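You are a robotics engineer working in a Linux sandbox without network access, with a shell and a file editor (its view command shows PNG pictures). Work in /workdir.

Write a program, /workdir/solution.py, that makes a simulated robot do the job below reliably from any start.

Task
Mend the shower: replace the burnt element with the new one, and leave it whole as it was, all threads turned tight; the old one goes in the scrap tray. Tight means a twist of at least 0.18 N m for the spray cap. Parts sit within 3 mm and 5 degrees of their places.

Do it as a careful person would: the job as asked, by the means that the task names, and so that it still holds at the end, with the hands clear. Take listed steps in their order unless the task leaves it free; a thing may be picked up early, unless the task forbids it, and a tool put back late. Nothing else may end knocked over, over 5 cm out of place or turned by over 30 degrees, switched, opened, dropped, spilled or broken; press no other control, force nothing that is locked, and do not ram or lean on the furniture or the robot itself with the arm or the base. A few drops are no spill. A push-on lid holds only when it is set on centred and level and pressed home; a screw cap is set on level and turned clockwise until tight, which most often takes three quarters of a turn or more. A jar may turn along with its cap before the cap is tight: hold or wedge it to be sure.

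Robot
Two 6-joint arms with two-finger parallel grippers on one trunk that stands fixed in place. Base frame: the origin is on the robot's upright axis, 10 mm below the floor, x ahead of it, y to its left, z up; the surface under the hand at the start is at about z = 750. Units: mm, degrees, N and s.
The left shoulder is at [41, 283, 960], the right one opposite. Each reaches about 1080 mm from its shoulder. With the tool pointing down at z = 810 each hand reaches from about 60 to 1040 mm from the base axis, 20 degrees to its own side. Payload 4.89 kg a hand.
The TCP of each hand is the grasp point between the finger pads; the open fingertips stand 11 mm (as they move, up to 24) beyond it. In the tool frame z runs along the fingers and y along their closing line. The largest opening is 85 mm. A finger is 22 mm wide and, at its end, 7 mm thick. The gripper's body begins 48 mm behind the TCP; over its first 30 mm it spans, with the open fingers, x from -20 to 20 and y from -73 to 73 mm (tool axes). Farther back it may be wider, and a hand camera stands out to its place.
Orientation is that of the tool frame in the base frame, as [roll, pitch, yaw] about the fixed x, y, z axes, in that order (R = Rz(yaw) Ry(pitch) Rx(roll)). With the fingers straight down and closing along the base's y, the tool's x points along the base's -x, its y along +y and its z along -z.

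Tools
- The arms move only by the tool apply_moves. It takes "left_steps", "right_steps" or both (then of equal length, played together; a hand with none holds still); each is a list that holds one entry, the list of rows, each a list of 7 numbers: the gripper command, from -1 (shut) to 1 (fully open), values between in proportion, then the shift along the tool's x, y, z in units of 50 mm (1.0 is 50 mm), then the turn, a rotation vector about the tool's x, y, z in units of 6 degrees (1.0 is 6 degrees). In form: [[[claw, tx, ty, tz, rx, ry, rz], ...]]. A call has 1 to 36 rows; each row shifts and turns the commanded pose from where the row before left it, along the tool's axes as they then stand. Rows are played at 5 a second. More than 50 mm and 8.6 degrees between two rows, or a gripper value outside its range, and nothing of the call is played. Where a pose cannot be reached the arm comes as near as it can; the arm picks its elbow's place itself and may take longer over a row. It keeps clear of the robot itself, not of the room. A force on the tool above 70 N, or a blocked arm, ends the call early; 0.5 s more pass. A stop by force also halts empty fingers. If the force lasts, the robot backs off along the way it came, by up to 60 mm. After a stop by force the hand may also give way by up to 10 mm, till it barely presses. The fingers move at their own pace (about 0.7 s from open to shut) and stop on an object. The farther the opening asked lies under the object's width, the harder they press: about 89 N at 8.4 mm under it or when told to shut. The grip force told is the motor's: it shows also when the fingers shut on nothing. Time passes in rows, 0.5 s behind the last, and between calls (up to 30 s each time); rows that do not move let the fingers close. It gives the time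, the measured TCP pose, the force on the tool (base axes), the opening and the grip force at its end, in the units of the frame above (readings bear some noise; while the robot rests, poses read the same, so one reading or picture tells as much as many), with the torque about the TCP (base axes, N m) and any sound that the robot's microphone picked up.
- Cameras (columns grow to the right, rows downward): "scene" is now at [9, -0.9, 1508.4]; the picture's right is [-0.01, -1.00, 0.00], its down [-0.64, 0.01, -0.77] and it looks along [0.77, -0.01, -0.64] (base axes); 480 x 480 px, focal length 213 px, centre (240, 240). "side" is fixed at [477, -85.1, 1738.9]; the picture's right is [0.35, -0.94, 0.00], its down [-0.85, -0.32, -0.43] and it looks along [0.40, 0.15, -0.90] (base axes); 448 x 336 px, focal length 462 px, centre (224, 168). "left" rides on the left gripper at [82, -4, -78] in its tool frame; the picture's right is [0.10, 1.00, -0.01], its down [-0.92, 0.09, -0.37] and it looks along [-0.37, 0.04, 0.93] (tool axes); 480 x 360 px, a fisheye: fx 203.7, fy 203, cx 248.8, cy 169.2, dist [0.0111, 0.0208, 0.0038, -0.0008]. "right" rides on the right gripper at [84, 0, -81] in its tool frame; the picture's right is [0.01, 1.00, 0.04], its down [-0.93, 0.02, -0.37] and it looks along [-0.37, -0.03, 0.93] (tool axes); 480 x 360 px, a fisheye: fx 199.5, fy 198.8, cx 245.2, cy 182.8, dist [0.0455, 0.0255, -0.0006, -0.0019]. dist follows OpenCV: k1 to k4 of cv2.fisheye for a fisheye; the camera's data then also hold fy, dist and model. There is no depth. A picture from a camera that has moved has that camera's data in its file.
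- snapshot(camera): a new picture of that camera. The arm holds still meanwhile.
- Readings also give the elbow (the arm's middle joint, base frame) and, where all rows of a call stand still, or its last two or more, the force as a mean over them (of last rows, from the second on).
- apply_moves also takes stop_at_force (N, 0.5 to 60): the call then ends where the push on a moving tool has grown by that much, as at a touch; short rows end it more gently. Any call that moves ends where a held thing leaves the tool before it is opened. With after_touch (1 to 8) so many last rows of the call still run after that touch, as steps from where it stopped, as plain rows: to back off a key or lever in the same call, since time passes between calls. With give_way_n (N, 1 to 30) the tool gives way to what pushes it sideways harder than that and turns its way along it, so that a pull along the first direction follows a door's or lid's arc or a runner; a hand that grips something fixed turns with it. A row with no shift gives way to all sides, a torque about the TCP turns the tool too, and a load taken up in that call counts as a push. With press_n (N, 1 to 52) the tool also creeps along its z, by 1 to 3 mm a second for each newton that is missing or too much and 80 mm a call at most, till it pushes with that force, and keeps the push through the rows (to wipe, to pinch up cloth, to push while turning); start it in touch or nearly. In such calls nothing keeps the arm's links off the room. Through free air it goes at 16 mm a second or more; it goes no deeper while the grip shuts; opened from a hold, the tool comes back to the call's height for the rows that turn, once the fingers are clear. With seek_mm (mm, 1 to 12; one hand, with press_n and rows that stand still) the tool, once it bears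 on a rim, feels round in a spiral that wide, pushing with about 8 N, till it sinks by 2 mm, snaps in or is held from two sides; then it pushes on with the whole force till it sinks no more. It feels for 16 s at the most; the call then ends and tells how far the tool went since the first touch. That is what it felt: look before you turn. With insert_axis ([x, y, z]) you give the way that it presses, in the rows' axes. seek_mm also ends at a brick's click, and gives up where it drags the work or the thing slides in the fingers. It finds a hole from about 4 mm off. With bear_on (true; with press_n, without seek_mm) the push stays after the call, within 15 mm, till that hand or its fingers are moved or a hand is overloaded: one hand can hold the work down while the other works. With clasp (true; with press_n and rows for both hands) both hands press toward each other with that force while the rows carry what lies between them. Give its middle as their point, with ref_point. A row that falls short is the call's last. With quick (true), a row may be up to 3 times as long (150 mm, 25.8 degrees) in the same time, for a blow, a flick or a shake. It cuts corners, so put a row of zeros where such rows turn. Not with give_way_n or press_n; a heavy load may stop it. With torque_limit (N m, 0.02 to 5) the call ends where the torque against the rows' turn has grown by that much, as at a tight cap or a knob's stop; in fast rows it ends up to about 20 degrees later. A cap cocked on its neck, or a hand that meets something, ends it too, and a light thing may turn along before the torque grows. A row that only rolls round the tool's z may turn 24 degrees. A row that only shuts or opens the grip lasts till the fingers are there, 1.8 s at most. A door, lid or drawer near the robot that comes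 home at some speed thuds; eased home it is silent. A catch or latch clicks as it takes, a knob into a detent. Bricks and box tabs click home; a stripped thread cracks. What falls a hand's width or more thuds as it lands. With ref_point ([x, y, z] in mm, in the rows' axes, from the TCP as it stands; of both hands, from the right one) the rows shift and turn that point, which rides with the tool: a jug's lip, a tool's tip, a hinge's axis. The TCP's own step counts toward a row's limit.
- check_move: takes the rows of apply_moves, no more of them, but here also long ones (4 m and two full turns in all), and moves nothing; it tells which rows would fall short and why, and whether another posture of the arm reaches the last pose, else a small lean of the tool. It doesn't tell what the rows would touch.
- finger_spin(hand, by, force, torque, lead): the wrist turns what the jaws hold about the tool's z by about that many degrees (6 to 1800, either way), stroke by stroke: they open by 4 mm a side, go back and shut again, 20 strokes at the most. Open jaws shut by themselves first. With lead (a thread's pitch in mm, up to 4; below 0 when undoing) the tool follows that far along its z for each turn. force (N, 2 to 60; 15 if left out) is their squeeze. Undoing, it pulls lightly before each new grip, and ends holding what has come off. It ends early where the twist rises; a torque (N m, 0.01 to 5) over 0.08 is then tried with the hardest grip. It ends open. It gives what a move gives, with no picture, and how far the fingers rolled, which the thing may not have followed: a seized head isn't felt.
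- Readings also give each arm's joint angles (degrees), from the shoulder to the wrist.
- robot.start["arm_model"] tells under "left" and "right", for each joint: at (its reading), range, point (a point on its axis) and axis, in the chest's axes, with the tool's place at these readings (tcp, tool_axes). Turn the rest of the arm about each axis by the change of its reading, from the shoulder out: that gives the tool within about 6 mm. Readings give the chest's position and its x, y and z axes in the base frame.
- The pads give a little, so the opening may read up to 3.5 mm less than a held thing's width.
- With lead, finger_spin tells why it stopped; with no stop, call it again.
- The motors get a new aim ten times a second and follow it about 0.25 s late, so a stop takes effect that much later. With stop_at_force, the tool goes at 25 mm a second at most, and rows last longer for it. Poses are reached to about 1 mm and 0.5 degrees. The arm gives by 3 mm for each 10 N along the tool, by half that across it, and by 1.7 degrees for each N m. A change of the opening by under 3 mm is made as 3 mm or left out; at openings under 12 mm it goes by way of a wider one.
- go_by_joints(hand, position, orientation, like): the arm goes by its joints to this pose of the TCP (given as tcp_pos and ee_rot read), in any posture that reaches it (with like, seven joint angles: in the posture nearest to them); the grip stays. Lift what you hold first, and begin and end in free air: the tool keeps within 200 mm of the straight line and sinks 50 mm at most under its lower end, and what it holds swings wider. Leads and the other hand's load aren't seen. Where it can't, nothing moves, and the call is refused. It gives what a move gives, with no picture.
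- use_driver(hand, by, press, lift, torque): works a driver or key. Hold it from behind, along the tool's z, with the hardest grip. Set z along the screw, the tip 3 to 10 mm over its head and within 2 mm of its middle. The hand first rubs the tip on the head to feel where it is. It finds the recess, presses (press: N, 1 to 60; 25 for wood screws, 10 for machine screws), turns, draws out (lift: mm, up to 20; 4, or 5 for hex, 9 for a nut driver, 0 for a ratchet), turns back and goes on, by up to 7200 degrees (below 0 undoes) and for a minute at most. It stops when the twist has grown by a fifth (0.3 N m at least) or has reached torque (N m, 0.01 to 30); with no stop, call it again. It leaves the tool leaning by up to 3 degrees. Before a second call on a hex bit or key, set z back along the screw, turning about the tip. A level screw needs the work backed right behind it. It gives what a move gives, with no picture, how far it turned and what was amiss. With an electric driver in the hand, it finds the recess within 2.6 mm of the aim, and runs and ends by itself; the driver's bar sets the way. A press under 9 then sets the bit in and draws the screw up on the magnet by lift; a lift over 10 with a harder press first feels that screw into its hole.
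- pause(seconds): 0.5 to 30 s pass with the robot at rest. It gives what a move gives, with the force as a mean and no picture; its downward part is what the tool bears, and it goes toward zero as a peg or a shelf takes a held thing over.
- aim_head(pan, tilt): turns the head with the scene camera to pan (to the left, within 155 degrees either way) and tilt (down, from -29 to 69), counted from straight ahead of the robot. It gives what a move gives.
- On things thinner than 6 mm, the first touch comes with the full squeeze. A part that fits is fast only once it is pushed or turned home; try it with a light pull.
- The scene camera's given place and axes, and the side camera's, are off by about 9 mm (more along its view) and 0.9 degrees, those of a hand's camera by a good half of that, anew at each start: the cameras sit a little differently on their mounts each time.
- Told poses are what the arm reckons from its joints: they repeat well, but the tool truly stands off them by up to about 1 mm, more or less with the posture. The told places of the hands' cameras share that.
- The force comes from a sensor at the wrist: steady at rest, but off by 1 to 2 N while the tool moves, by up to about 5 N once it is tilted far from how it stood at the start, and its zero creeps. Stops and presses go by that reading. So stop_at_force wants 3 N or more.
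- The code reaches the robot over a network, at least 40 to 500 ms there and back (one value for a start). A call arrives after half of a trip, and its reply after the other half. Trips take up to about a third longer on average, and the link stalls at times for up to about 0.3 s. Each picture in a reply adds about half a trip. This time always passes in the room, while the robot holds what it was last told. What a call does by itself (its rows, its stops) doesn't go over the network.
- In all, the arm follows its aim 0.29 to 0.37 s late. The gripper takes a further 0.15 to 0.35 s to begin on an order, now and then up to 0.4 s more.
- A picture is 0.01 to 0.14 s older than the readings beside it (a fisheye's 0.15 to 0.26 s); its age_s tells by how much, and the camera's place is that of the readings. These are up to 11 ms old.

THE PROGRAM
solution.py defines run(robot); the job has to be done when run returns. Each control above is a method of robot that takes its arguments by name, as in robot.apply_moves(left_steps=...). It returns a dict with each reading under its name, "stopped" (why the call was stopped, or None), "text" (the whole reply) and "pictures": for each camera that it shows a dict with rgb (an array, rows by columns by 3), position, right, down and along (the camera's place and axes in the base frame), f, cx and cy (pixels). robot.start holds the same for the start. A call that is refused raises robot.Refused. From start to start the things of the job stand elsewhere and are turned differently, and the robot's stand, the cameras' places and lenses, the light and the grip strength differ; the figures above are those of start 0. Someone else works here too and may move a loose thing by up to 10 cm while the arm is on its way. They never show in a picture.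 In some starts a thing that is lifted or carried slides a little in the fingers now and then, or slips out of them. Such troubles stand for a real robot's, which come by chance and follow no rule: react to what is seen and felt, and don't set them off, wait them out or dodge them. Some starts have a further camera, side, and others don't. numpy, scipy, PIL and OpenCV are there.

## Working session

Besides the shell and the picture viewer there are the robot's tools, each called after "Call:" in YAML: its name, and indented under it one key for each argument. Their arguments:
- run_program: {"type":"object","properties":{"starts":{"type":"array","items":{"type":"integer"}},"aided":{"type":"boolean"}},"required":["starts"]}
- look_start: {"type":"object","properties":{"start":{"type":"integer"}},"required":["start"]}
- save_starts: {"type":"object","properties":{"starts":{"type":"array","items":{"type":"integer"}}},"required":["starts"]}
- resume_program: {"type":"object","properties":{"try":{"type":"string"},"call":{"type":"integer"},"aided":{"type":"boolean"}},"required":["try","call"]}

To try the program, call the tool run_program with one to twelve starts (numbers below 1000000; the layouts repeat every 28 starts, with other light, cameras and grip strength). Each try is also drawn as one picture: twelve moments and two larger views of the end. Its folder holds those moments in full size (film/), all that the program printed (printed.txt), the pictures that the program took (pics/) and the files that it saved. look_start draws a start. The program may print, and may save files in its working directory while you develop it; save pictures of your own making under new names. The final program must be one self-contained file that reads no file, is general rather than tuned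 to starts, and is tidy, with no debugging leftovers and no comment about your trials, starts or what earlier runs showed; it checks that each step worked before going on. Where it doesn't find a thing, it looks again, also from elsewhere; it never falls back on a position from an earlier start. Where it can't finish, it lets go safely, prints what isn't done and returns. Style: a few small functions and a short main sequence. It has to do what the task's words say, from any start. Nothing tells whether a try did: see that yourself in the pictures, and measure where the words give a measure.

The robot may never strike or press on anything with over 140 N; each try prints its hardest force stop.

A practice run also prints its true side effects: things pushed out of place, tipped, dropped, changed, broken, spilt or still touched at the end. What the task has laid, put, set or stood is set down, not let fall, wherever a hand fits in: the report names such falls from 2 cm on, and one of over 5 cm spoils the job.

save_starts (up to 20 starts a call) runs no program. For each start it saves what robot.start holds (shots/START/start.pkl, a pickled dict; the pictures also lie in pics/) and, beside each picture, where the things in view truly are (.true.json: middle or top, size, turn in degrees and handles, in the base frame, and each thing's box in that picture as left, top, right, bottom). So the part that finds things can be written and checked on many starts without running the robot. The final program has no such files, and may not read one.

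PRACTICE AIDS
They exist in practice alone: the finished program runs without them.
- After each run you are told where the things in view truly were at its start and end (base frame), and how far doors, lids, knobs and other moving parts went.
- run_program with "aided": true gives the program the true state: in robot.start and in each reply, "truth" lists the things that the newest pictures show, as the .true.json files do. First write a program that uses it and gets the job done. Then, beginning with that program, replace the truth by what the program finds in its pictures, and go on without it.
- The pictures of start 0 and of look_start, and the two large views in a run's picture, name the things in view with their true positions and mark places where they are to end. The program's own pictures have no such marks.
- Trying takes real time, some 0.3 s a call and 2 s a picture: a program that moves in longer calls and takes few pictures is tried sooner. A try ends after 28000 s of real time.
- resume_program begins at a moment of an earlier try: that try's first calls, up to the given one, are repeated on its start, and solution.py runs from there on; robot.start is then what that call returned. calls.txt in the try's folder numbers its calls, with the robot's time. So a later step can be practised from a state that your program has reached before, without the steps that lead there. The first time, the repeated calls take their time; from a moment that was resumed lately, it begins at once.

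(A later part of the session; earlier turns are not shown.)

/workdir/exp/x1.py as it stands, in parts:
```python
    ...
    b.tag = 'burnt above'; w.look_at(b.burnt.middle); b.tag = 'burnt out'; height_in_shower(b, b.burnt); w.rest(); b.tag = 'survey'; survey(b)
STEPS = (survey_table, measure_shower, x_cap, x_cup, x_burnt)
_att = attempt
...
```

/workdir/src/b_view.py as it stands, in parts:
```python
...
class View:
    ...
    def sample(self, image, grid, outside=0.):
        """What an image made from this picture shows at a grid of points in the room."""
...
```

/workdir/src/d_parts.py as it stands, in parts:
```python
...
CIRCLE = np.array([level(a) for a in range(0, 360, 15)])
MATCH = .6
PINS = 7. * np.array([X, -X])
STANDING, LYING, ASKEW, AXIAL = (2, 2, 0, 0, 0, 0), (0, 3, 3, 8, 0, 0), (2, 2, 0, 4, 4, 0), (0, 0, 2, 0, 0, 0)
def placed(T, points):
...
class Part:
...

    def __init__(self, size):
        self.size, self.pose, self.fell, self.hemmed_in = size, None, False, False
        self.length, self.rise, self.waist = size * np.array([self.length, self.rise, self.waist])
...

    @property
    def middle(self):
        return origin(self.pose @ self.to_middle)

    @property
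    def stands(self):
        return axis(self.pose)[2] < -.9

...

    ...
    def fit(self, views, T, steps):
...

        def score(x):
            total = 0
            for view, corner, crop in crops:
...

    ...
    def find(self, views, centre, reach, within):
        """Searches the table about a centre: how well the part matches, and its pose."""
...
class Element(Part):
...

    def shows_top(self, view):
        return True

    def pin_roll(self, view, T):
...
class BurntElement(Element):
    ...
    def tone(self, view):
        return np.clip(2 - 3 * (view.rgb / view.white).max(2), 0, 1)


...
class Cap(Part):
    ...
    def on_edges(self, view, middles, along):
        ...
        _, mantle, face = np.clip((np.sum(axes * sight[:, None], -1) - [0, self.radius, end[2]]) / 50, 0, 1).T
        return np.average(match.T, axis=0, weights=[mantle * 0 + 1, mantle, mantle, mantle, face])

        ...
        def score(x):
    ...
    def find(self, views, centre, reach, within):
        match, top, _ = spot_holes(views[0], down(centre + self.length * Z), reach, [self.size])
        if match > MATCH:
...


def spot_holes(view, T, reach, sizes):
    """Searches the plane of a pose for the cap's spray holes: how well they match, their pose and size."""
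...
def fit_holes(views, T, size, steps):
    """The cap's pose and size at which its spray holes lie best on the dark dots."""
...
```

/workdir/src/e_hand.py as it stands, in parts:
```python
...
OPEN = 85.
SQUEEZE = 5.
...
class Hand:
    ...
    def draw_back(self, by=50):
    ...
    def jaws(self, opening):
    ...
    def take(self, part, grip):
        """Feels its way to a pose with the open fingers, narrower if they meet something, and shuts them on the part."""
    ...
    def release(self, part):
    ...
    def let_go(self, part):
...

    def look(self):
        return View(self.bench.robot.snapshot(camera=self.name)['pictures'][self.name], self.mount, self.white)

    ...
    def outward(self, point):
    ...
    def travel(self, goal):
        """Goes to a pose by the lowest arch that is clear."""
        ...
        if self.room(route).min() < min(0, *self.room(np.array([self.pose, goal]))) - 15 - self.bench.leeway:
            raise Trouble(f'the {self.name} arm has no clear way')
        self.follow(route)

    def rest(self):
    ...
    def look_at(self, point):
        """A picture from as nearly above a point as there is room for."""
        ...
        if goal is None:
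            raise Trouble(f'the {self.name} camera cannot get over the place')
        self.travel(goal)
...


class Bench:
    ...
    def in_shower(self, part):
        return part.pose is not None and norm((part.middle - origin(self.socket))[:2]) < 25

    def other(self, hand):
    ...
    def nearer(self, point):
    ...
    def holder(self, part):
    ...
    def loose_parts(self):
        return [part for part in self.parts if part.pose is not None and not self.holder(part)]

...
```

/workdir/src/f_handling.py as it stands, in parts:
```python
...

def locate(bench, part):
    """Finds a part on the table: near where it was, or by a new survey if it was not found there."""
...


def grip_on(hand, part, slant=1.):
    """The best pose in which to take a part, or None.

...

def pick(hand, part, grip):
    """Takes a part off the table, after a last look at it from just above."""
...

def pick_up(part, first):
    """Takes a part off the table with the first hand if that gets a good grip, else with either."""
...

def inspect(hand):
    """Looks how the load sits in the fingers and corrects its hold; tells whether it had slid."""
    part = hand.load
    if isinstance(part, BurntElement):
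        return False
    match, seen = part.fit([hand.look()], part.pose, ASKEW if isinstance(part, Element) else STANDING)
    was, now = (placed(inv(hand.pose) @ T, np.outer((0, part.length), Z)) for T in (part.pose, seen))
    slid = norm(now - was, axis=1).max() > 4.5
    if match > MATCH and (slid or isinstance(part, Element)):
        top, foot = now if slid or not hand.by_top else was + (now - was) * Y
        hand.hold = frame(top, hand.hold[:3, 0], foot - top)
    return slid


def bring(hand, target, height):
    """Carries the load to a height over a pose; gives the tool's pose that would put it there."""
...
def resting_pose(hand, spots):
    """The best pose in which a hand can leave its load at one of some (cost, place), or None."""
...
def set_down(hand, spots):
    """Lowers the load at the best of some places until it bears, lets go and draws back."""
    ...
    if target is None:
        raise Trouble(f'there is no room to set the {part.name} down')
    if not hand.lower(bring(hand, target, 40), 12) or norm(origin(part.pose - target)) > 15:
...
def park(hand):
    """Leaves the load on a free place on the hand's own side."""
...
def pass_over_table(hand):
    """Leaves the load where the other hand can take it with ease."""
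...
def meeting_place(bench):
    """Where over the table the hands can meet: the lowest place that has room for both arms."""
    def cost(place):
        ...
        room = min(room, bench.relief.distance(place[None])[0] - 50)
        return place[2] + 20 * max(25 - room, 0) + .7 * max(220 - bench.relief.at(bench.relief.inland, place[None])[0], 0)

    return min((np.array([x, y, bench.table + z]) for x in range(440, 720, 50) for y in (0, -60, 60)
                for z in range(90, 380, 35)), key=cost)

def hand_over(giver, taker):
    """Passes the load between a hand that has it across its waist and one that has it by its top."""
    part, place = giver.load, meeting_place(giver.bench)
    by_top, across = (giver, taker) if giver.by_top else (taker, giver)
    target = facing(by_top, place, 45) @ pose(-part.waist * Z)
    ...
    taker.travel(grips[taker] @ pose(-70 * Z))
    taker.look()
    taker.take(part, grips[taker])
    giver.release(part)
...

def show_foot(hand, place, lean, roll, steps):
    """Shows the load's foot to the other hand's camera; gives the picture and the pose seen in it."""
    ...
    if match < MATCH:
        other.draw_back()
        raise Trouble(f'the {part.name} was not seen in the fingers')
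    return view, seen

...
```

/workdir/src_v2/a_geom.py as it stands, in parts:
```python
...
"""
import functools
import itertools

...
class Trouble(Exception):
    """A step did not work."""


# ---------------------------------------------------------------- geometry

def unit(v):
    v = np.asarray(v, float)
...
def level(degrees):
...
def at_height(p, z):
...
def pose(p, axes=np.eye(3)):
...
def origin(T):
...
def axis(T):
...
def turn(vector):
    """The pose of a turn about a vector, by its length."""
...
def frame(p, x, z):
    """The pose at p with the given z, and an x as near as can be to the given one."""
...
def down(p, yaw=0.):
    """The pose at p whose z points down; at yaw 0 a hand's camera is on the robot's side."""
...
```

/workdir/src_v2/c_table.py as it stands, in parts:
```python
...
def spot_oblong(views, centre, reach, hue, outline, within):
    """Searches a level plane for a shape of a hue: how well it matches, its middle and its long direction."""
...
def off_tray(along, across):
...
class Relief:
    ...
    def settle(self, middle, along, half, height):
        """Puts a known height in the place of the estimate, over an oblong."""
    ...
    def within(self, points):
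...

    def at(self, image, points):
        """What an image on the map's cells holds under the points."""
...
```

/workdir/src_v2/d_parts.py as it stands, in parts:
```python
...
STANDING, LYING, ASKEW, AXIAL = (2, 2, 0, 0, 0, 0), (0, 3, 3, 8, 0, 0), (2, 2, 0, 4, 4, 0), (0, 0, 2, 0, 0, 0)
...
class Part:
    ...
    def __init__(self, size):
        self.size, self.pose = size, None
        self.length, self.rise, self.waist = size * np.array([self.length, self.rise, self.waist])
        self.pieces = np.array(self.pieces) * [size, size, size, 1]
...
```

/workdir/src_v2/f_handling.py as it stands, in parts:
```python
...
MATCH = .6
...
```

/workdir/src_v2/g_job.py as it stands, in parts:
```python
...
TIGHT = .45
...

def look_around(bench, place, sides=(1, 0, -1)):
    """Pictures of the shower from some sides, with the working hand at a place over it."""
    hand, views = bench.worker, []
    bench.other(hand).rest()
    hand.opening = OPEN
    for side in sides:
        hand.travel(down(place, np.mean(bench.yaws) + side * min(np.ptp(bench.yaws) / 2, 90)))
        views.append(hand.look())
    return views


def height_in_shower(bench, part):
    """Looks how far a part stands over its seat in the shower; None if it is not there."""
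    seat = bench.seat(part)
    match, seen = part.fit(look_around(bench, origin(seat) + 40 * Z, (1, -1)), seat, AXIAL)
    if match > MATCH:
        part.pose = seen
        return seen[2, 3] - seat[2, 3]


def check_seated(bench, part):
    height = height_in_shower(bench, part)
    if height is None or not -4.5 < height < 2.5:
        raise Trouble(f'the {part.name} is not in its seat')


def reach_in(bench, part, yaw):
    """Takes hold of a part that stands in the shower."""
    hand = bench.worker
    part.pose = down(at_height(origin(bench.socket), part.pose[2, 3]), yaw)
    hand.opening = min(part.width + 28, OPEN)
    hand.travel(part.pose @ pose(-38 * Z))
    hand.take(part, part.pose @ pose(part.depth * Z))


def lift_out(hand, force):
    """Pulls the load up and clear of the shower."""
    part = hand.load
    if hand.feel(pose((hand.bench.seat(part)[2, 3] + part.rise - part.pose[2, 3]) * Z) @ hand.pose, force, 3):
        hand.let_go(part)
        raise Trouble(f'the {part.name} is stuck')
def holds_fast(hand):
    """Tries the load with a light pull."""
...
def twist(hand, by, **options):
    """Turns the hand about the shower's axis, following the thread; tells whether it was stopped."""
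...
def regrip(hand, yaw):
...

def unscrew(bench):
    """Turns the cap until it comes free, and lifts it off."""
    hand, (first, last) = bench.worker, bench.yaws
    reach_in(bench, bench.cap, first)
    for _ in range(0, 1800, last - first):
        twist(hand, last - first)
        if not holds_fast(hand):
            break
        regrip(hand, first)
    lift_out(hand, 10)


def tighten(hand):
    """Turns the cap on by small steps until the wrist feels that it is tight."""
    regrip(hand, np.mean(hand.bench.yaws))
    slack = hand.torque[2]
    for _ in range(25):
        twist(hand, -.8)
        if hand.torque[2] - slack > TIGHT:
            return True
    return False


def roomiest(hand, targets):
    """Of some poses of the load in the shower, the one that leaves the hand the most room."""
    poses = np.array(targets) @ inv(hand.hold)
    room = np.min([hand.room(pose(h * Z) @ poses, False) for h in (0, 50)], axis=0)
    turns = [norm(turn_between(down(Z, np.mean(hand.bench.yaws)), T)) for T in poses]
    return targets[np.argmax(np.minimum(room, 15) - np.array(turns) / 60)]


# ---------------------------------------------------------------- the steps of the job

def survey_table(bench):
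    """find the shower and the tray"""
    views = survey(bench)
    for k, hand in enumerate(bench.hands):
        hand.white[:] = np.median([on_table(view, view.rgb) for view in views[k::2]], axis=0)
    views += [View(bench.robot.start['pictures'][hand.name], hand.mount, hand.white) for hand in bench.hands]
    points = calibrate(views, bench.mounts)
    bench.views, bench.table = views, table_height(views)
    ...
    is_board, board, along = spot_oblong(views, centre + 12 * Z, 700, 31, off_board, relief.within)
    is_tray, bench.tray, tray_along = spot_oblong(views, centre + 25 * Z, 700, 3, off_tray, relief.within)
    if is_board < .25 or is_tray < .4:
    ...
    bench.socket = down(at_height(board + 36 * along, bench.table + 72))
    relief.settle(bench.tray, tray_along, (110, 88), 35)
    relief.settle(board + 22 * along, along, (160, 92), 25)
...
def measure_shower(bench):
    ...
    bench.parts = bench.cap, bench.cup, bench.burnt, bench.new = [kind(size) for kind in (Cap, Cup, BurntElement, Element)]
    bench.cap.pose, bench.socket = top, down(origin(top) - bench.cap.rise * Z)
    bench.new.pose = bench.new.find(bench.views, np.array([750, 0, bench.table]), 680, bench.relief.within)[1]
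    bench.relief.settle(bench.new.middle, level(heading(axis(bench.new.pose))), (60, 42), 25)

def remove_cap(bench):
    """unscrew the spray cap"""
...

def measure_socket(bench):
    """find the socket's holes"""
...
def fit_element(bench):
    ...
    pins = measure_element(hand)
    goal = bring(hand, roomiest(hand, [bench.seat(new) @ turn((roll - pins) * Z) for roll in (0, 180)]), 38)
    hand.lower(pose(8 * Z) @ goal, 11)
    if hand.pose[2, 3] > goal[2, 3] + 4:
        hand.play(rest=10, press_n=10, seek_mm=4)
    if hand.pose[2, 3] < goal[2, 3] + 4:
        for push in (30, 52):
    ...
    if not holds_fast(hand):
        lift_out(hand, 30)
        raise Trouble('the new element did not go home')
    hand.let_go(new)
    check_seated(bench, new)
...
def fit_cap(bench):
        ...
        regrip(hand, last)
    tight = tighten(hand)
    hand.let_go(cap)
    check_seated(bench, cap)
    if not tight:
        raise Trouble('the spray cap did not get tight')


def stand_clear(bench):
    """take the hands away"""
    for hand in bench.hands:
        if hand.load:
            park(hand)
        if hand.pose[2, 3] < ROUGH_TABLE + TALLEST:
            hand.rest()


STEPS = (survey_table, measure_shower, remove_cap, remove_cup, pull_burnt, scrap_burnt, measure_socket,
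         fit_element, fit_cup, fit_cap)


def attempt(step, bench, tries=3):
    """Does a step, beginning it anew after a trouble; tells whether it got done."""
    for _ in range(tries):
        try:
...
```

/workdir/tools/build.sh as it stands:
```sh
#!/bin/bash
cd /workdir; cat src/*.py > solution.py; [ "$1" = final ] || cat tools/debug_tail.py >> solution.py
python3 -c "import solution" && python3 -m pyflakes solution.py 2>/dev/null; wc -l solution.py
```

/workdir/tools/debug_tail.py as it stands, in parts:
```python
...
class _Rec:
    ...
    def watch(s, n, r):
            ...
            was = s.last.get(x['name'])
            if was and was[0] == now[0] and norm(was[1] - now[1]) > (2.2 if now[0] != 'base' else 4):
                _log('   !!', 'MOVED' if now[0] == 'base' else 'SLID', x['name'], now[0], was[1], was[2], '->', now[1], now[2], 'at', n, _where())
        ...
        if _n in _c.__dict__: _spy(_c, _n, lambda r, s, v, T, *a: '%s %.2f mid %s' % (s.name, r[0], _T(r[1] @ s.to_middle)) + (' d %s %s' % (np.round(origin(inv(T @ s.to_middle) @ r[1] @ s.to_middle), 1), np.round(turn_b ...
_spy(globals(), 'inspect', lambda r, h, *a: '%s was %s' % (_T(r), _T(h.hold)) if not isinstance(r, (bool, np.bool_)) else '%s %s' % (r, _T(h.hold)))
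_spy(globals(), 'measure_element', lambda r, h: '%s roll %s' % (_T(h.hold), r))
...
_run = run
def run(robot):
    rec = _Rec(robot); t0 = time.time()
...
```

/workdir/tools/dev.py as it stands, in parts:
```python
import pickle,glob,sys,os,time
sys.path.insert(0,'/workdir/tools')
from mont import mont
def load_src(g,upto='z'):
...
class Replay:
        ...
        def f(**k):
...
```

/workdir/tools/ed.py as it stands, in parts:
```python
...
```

```bash
cd /workdir && cat > /tmp/e1.py <<'EOF'
import sys; sys.path.insert(0,'/workdir/tools')
from ed import *
sub('a_geom','import functools\n','import contextlib\nimport functools\n')
sub('a_geom','''    """A step did not work."""
''','''    """A step did not work."""


class NoRoom(Trouble):
    """An arm cannot get where it is needed without coming too near to something."""
''')
sub('c_table','''    def at(self, image, points):''','''    def open_ground(self, points):
        """Where a loose part may lie: on the table, and not inside what stands there."""
        return self.within(points) & (self.at(ndimage.grey_erosion(self.height, 5), points) < 60)

    def at(self, image, points):''')
sub('d_parts','np.clip(2 - 3 * (view.rgb','np.clip(2 - 4 * (view.rgb')
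sub('d_parts','MATCH = .6\n','LIKELY, MATCH, SURE = .5, .6, .68\n')
sub('d_parts','self.size, self.pose, self.fell, self.hemmed_in = size, None, False, False','self.size, self.pose = size, None\n        self.fell = self.hemmed_in = self.upturned = False')
sub('d_parts','''    def shows_top(self, view):
        return spot_holes(view, self.pose, 12, [self.size])[0] > MATCH
''','''    def spot_top(self, view, T, reach):
        """How well the spray holes match about a pose, also a little nearer or farther, and their pose."""
        match, top, size = spot_holes(view, T, reach, self.size * np.array([.91, .955, 1, 1.045, 1.09]))
        return match, pose((origin(top) - view.place) * (self.size / size - 1)) @ top

    def shows_top(self, view):
        return self.spot_top(view, self.pose, 12)[0] > MATCH
''')
span('d_parts','        return np.average(match.T','        def score(x):\n            middle = nudged','''        colourless = abs(view.sample(view.warmth, middles[None])[0]) < .5
        return 1.3 * colourless * np.average(match.T, axis=0, weights=[mantle ** 0, mantle, mantle, mantle, face])

    def fit(self, views, T, steps):
        if steps != LYING:
            match, top = self.spot_top(views[0], T, 12)
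            if match > MATCH or steps == AXIAL:
                return match * (match > MATCH), fit_holes(views, top, self.size, [.7, .7, 1, 0, 0, 2, 0])[0]

''')
sub('d_parts','        if steps != LYING:\n','        if axis(T)[2] < -.5:\n')
sub('d_parts','match, top, _ = spot_holes(views[0], down(centre + self.length * Z), reach, [self.size])','match, top = self.spot_top(views[0], down(centre + self.length * Z), reach)')
sub('e_hand',"raise Trouble(f'the {self.name} arm has no clear way')","raise NoRoom(f'the {self.name} arm has no clear way')")
sub('e_hand',"raise Trouble(f'the {self.name} camera cannot","raise NoRoom(f'the {self.name} camera cannot")
sub('e_hand','''        return part.pose is not None and norm((part.middle - origin(self.socket))[:2]) < 25
''','''        return norm((part.middle - origin(self.socket))[:2]) < 25

    def in_tray(self, part):
        return off_tray(*placed(inv(self.tray), part.middle)[:2]) < 0
''')
sub('e_hand','if part.pose is not None and not self.holder(part)]','if not self.holder(part)]')
span('f_handling','def locate(','def grip_on(','''def look_around(bench, place, sides=(1, 0, -1)):
    """Pictures of the shower from some sides, with the working hand at a place over it."""
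    hand, views = bench.worker, []
    bench.other(hand).rest()
    hand.opening = OPEN
    for side in sides:
        hand.travel(down(place, np.mean(bench.yaws) + side * min(np.ptp(bench.yaws) / 2, 90)))
        views.append(hand.look())
    return views


def height_in_shower(bench, part):
    """Looks how far a part stands over its seat in the shower; None if it is not there."""
    seat = bench.seat(part)
    views = look_around(bench, origin(seat) + 45 * Z, (1, -1))
    match, seen = max((part.fit(views, pose(rise * Z) @ seat, AXIAL) for rise in (0, 10)), key=lambda f: f[0])
    if match > LIKELY:
        part.pose = seen
        return seen[2, 3] - seat[2, 3]


def look_for(bench, part, place):
    """Looks for a part about a place on the table, and again from right above what may be it."""
    for _ in range(3):
        hand, place = bench.nearer(place), at_height(place, bench.table)
        bench.other(hand).rest()
        view = hand.look_at(place + part.radius * Z)
        match, found = part.find([view], place, 150, bench.relief.open_ground)
        was, place = place, origin(found @ part.to_middle)
        if match < LIKELY or norm((place - was)[:2]) < 35:
            break
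    if match < SURE:
        return False
    part.pose = found
    if part.fell:
        views = [view, hand.look_at(place - 80 * level(hand.outward(place)))]
        part.pose = part.fit(views, found, (2, 2, 5, 0, 0, 0) if part.stands else (5, 3, 3, 8, 0, 0))[1]
    part.upturned = part.stands and not part.shows_top(view)
    return True


def locate(bench, part):
    """Finds a part, looking first where it was and then ever farther off."""
    if bench.in_shower(part) and height_in_shower(bench, part) is not None:
        return
    places = bench.relief.cells[::17, ::17][bench.relief.inland[::17, ::17] > 20]
    for place in sorted([part.middle, *places], key=lambda p: norm(p - part.middle)):
        with contextlib.suppress(NoRoom):
            if look_for(bench, part, place):
                return
    raise Trouble(f'the {part.name} was not found')


''')
span('f_handling','def pick_up(','def bring(','''def inspect(hand):
    """Looks how the new element or the cap sits in the fingers, and corrects its hold."""
    part, bench = hand.load, hand.bench
    if part is bench.new or part is bench.cap and hand.by_top:
        match, seen = part.fit([hand.look()], part.pose, ASKEW if part is bench.new else AXIAL)
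        was, now = (placed(inv(hand.pose) @ T, np.outer((0, part.length), Z)) for T in (part.pose, seen))
        if part is bench.new and hand.by_top and norm(now - was, axis=1).max() < 4.5:
            now = was + (now - was) * Y  # so held, it is seen well only across the line of sight
        if match > MATCH:
            hand.hold = frame(now[0], hand.hold[:3, 0], now[1] - now[0])


''')
sub('f_handling',"raise Trouble(f'there is no room to set","raise NoRoom(f'there is no room to set")
span('f_handling','        return place[2] + 20','\n    return min((np.array([x, y','''        near_edge = max(220 - bench.relief.at(bench.relief.inland, place[None])[0], 0)
        return place[2] + 20 * max(25 - room, 0) + near_edge ** 2 / 150
''')
sub('f_handling','the lowest place that has room for both arms.','low, away from the edge, and with room for both arms.')
span('f_handling','    taker.look()\n','def show_foot(','''    part.upturned = False
    if taker is by_top and not part.shows_top(taker.look()):
        giver.hold = giver.hold @ pose(part.length * Z) @ turn(180 * Y)
        return
    taker.take(part, grips[taker])
    giver.release(part)
    giver.draw_back(80)


''')
sub('f_handling','''one that has it by its top."""''','''one that has it by its top.

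    If the end that is offered turns out to be the foot, the giver keeps it and notes that."""''')
sub('f_handling','''    other.draw_back()
    other.rest()
''','''    other.draw_back()
    other.rest()
''')
span('g_job','def look_around(','def check_seated','')
sub('g_job','not -4.5 < height < 2.5','not -4.5 < height < 3')
span('g_job','def unscrew(','def roomiest(','''def unscrew(bench):
    """Turns the cap until it comes free, with the hardest grip if that takes long."""
    hand, (first, last) = bench.worker, bench.yaws
    reach_in(bench, bench.cap, first)
    for turned in range(0, 2400, last - first):
        if turned > 1000:
            hand.jaws(0)
        twist(hand, last - first)
        if not holds_fast(hand):
            break
        regrip(hand, first)


def take_out(bench, part):
    """Takes a part out of the shower: the cap is unscrewed, the cup lifted and an element pulled."""
    hand = bench.worker
    if part is bench.cap:
        unscrew(bench)
    else:
        reach_in(bench, part, np.mean(bench.yaws))
    if isinstance(part, Element):
        hand.jaws(0)
        lift_out(hand, 60)
        hand.jaws(part.width - SQUEEZE)
    else:
        lift_out(hand, 20)


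def take_up(bench, part, first):
    """Takes a part from where it was last seen, with the first hand if that gets a good grip, else with either."""
    if bench.in_shower(part):
        return take_out(bench, part)
    for hand, slant in (first, .1), (bench.other(first), 1), (first, 1):
        grip = grip_on(hand, part, slant)
        if grip is not None:
            return pick(hand, part, grip)
    raise NoRoom(f'there is no room to take the {part.name}')


def fetch(bench, part):
    """Gets a part into the working hand, held by its top."""
    worker, helper = bench.worker, bench.other(bench.worker)
    for _ in range(10):
        hand = bench.holder(part)
        if hand is None:
            locate(bench, part)
            take_up(bench, part, worker if part.stands else helper)
        elif part.upturned or hand is helper and hand.offers_top:
            hand_over(hand, bench.other(hand))
        elif hand is worker and hand.by_top:
            return
        else:
            pass_over_table(hand)
    raise Trouble(f'the {part.name} could not be taken by its top')


''')
sub('e_hand','''    def look(self):''','''    @property
    def offers_top(self):
        """Whether the load's top stands out between the fingers, free for the other hand."""
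        return abs(axis(self.hold)[0]) > .7 and axis(self.hold)[2] < .2

    def look(self):''')
sub('g_job','is_tray, bench.tray, tray_along =','is_tray, tray, tray_along =')
sub('g_job','    relief.settle(bench.tray, tray_along, (110, 88), 35)','    bench.tray = frame(at_height(tray, bench.table + 4), tray_along, Z)\n    relief.settle(tray, tray_along, (110, 88), 35)')
sub('g_job','''    bench.cap.pose, bench.socket = top, down(origin(top) - bench.cap.rise * Z)
''','''    bench.socket = down(origin(top) - bench.cap.rise * Z)
    for part in bench.parts:
        part.pose = bench.seat(part)
''')
span('g_job','def remove_cap(','def measure_socket(','''def put_aside(bench, part):
    """Takes a part off the shower, stands it on the table and sees that it is there."""
    if not bench.holder(part):
        locate(bench, part)
        if not bench.in_shower(part):
            return
        take_out(bench, part)
    park(bench.worker)
    felt = part.pose[2, 3] - part.length
    if part is bench.cap and abs(felt - bench.table) < 2.5:
        bench.table = felt
    locate(bench, part)


def remove_cap(bench):
    """unscrew the spray cap"""
    put_aside(bench, bench.cap)


def remove_cup(bench):
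    """lift the heating cup off"""
    put_aside(bench, bench.cup)


def look_at_tray(bench, hand):
    """Sees where the tray stands now; gives the picture."""
    for _ in range(3):
        was = origin(bench.tray) + 21 * Z
        view = hand.look_at(was + 30 * Z)
        match, now, along = spot_oblong([view], was, 260, 3, off_tray, bench.relief.within)
        bench.tray = frame(now - 21 * Z, along, Z)
        if match > .4 and norm(now - was) < 20:
            bench.relief.settle(now, along, (80, 58), 35)
            return view
    raise Trouble('the scrap tray was not seen')


def scrap_burnt(bench):
    """pull the burnt element out and lay it in the scrap tray"""
    burnt = bench.burnt
    for _ in range(3):
        if not bench.holder(burnt):
            locate(bench, burnt)
            if bench.in_tray(burnt):
                return
            take_up(bench, burnt, bench.nearer(origin(bench.tray)))
        hand = bench.holder(burnt)
        if hand is bench.nearer(origin(bench.tray)) or resting_pose(hand, [(0, origin(bench.tray))]) is not None:
            break
        pass_over_table(hand)
    look_at_tray(bench, hand)
    set_down(hand, [(0, origin(bench.tray))])
    match, seen = burnt.find([look_at_tray(bench, hand)], origin(bench.tray), 150, bench.relief.open_ground)
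    if match > SURE:
        burnt.pose = seen
    if not bench.in_tray(burnt):
        raise Trouble('the burnt element is not in the tray')


''')
sub('g_job','''    goal = bring(hand, roomiest(hand, [bench.seat(new) @ turn((roll - pins) * Z) for roll in (0, 180)]), 38)
''','''    target = roomiest(hand, [bench.seat(new) @ turn((roll - pins) * Z) for roll in (0, 180)])
    bring(hand, target, 38)
    hand.jaws(0)
    goal = bring(hand, target, 38)
''')
sub('g_job','''        lift_out(hand, 30)
        raise''','''        lift_out(hand, 30)
        hand.jaws(new.width - SQUEEZE)
        raise''')
sub('g_job','''    if hand.pose[2, 3] > goal[2, 3] + 4:
        lift_out(hand, 25)
''','''    if hand.pose[2, 3] > goal[2, 3] + 8:
        lift_out(hand, 20)
        park(hand)
''')
span('g_job','    tight = tighten(hand)','def stand_clear(','''    hand.let_go(cap)
    check_seated(bench, cap)


def tighten_cap(bench):
    """turn the spray cap tight"""
    hand = bench.worker
    reach_in(bench, bench.cap, np.mean(bench.yaws))
    slack = hand.torque[2]
    for nudge in range(40):
        if nudge == 20:
            hand.jaws(0)
        twist(hand, -.8)
        tight = hand.torque[2] - slack > TIGHT
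        if tight:
            break
    hand.let_go(bench.cap)
    if not tight:
        raise Trouble('the spray cap did not get tight')


''')
span('g_job','STEPS = (','def run(','''STEPS = (survey_table, measure_shower, remove_cap, remove_cup, scrap_burnt, measure_socket,
         fit_element, fit_cup, fit_cap, tighten_cap)


def attempt(step, bench, tries=6):
    """Does a step, beginning it anew after a trouble; tells whether it got done.

    Arms and things are reckoned somewhat larger than they are; where room lacks, some of that margin is given up."""
    bench.leeway = 5
    for _ in range(tries):
        try:
            step(bench)
            return True
        except (Trouble, bench.robot.Refused) as trouble:
            print(f'Trying to {step.__doc__}: {trouble}.')
            bench.leeway += 6 * isinstance(trouble, NoRoom)
    return False


''')
sub('/workdir/tools/debug_tail.py',"""lambda r, h, *a: '%s was %s' % (_T(r), _T(h.hold)) if not isinstance(r, (bool, np.bool_)) else '%s %s' % (r, _T(h.hold)))""","lambda r, h: _T(h.hold))")
sub('/workdir/tools/debug_tail.py',"(2.2 if now","(3.6 if now")
EOF
python3 /tmp/e1.py && tools/build.sh; cat > /tmp/a.py <<'EOF'
import sys; sys.path.insert(0,'/workdir/tools')
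from dev import *
g={}; load_src(g); globals().update(g)
def lv(b,p,views): 
    s,F=max((p.fit(views,pose(r*Z)@b.seat(p),AXIAL) for r in (0,10)),key=lambda f:f[0]); return '%.2f/%.0f'%(s,F[2,3]-b.seat(p)[2,3])
for run in XRUNS:
    b,parts,S=tagged(run,g)
    print(run[4:],*[t+' '+' '.join(lv(b,p,[s[2] for s in S if s[1]==t]) for p in parts.values()) for t in ('burnt in','burnt out')])
for s in (1,2,6,8,10,13):
    run=f'017_start{s}'; b,view,truth,tool=bench_of(run,g)
    print(run[4:],*[t+' '+' '.join(lv(b,k(b.size),[view(n) for n in snaps(run,t)[:2]]) for k in (Cap,Cup,BurntElement,Element)) for t in ('pull_burnt','measure_socket')])
EOF
python3 /tmp/a.py
```

```text
1569 solution.py
start3 burnt in 0.00/2 0.01/5 0.66/-3 0.55/-4 burnt out 0.00/-1 0.02/4 0.13/-20 0.05/-9
start4 burnt in 0.00/-5 0.05/12 0.64/-4 0.65/-3 burnt out 0.00/-9 0.07/11 0.11/-19 0.09/-4
start5 burnt in 0.00/-11 0.07/10 0.70/-4 0.62/-5 burnt out 0.00/-10 0.10/11 0.10/-20 0.28/-42
start7 burnt in 0.00/-9 0.04/6 0.64/-5 0.54/-5 burnt out 0.00/-11 0.07/5 0.12/-21 -0.00/6
start9 burnt in 0.00/-10 0.04/-57 0.62/-4 0.55/-2 burnt out 0.00/-11 0.11/-57 0.07/-19 -0.02/13
start1 pull_burnt 0.00/-6 0.02/5 0.57/-5 0.52/-5 measure_socket 0.00/2 0.03/-9 0.14/-23 0.01/-0
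start2 pull_burnt 0.00/-8 0.08/5 0.57/-5 0.53/-4 measure_socket 0.00/-1 0.13/-14 0.04/-24 -0.04/8
start6 pull_burnt 0.00/-3 0.05/16 0.67/-5 0.44/-6 measure_socket 0.00/7 0.10/2 0.09/-21 0.00/5
start8 pull_burnt 0.00/8 0.00/0 0.65/-4 0.50/-3 measure_socket 0.00/6 0.12/-56 0.27/-22 0.19/19
start10 pull_burnt 0.00/-6 0.00/-59 0.64/-5 0.61/-4 measure_socket 0.00/-6 0.06/0 0.07/-23 -0.03/6
start13 pull_burnt 0.00/-9 0.06/11 0.67/-6 0.57/-6 measure_socket 0.00/-1 0.11/-7 0.18/-24 -0.02/5
```

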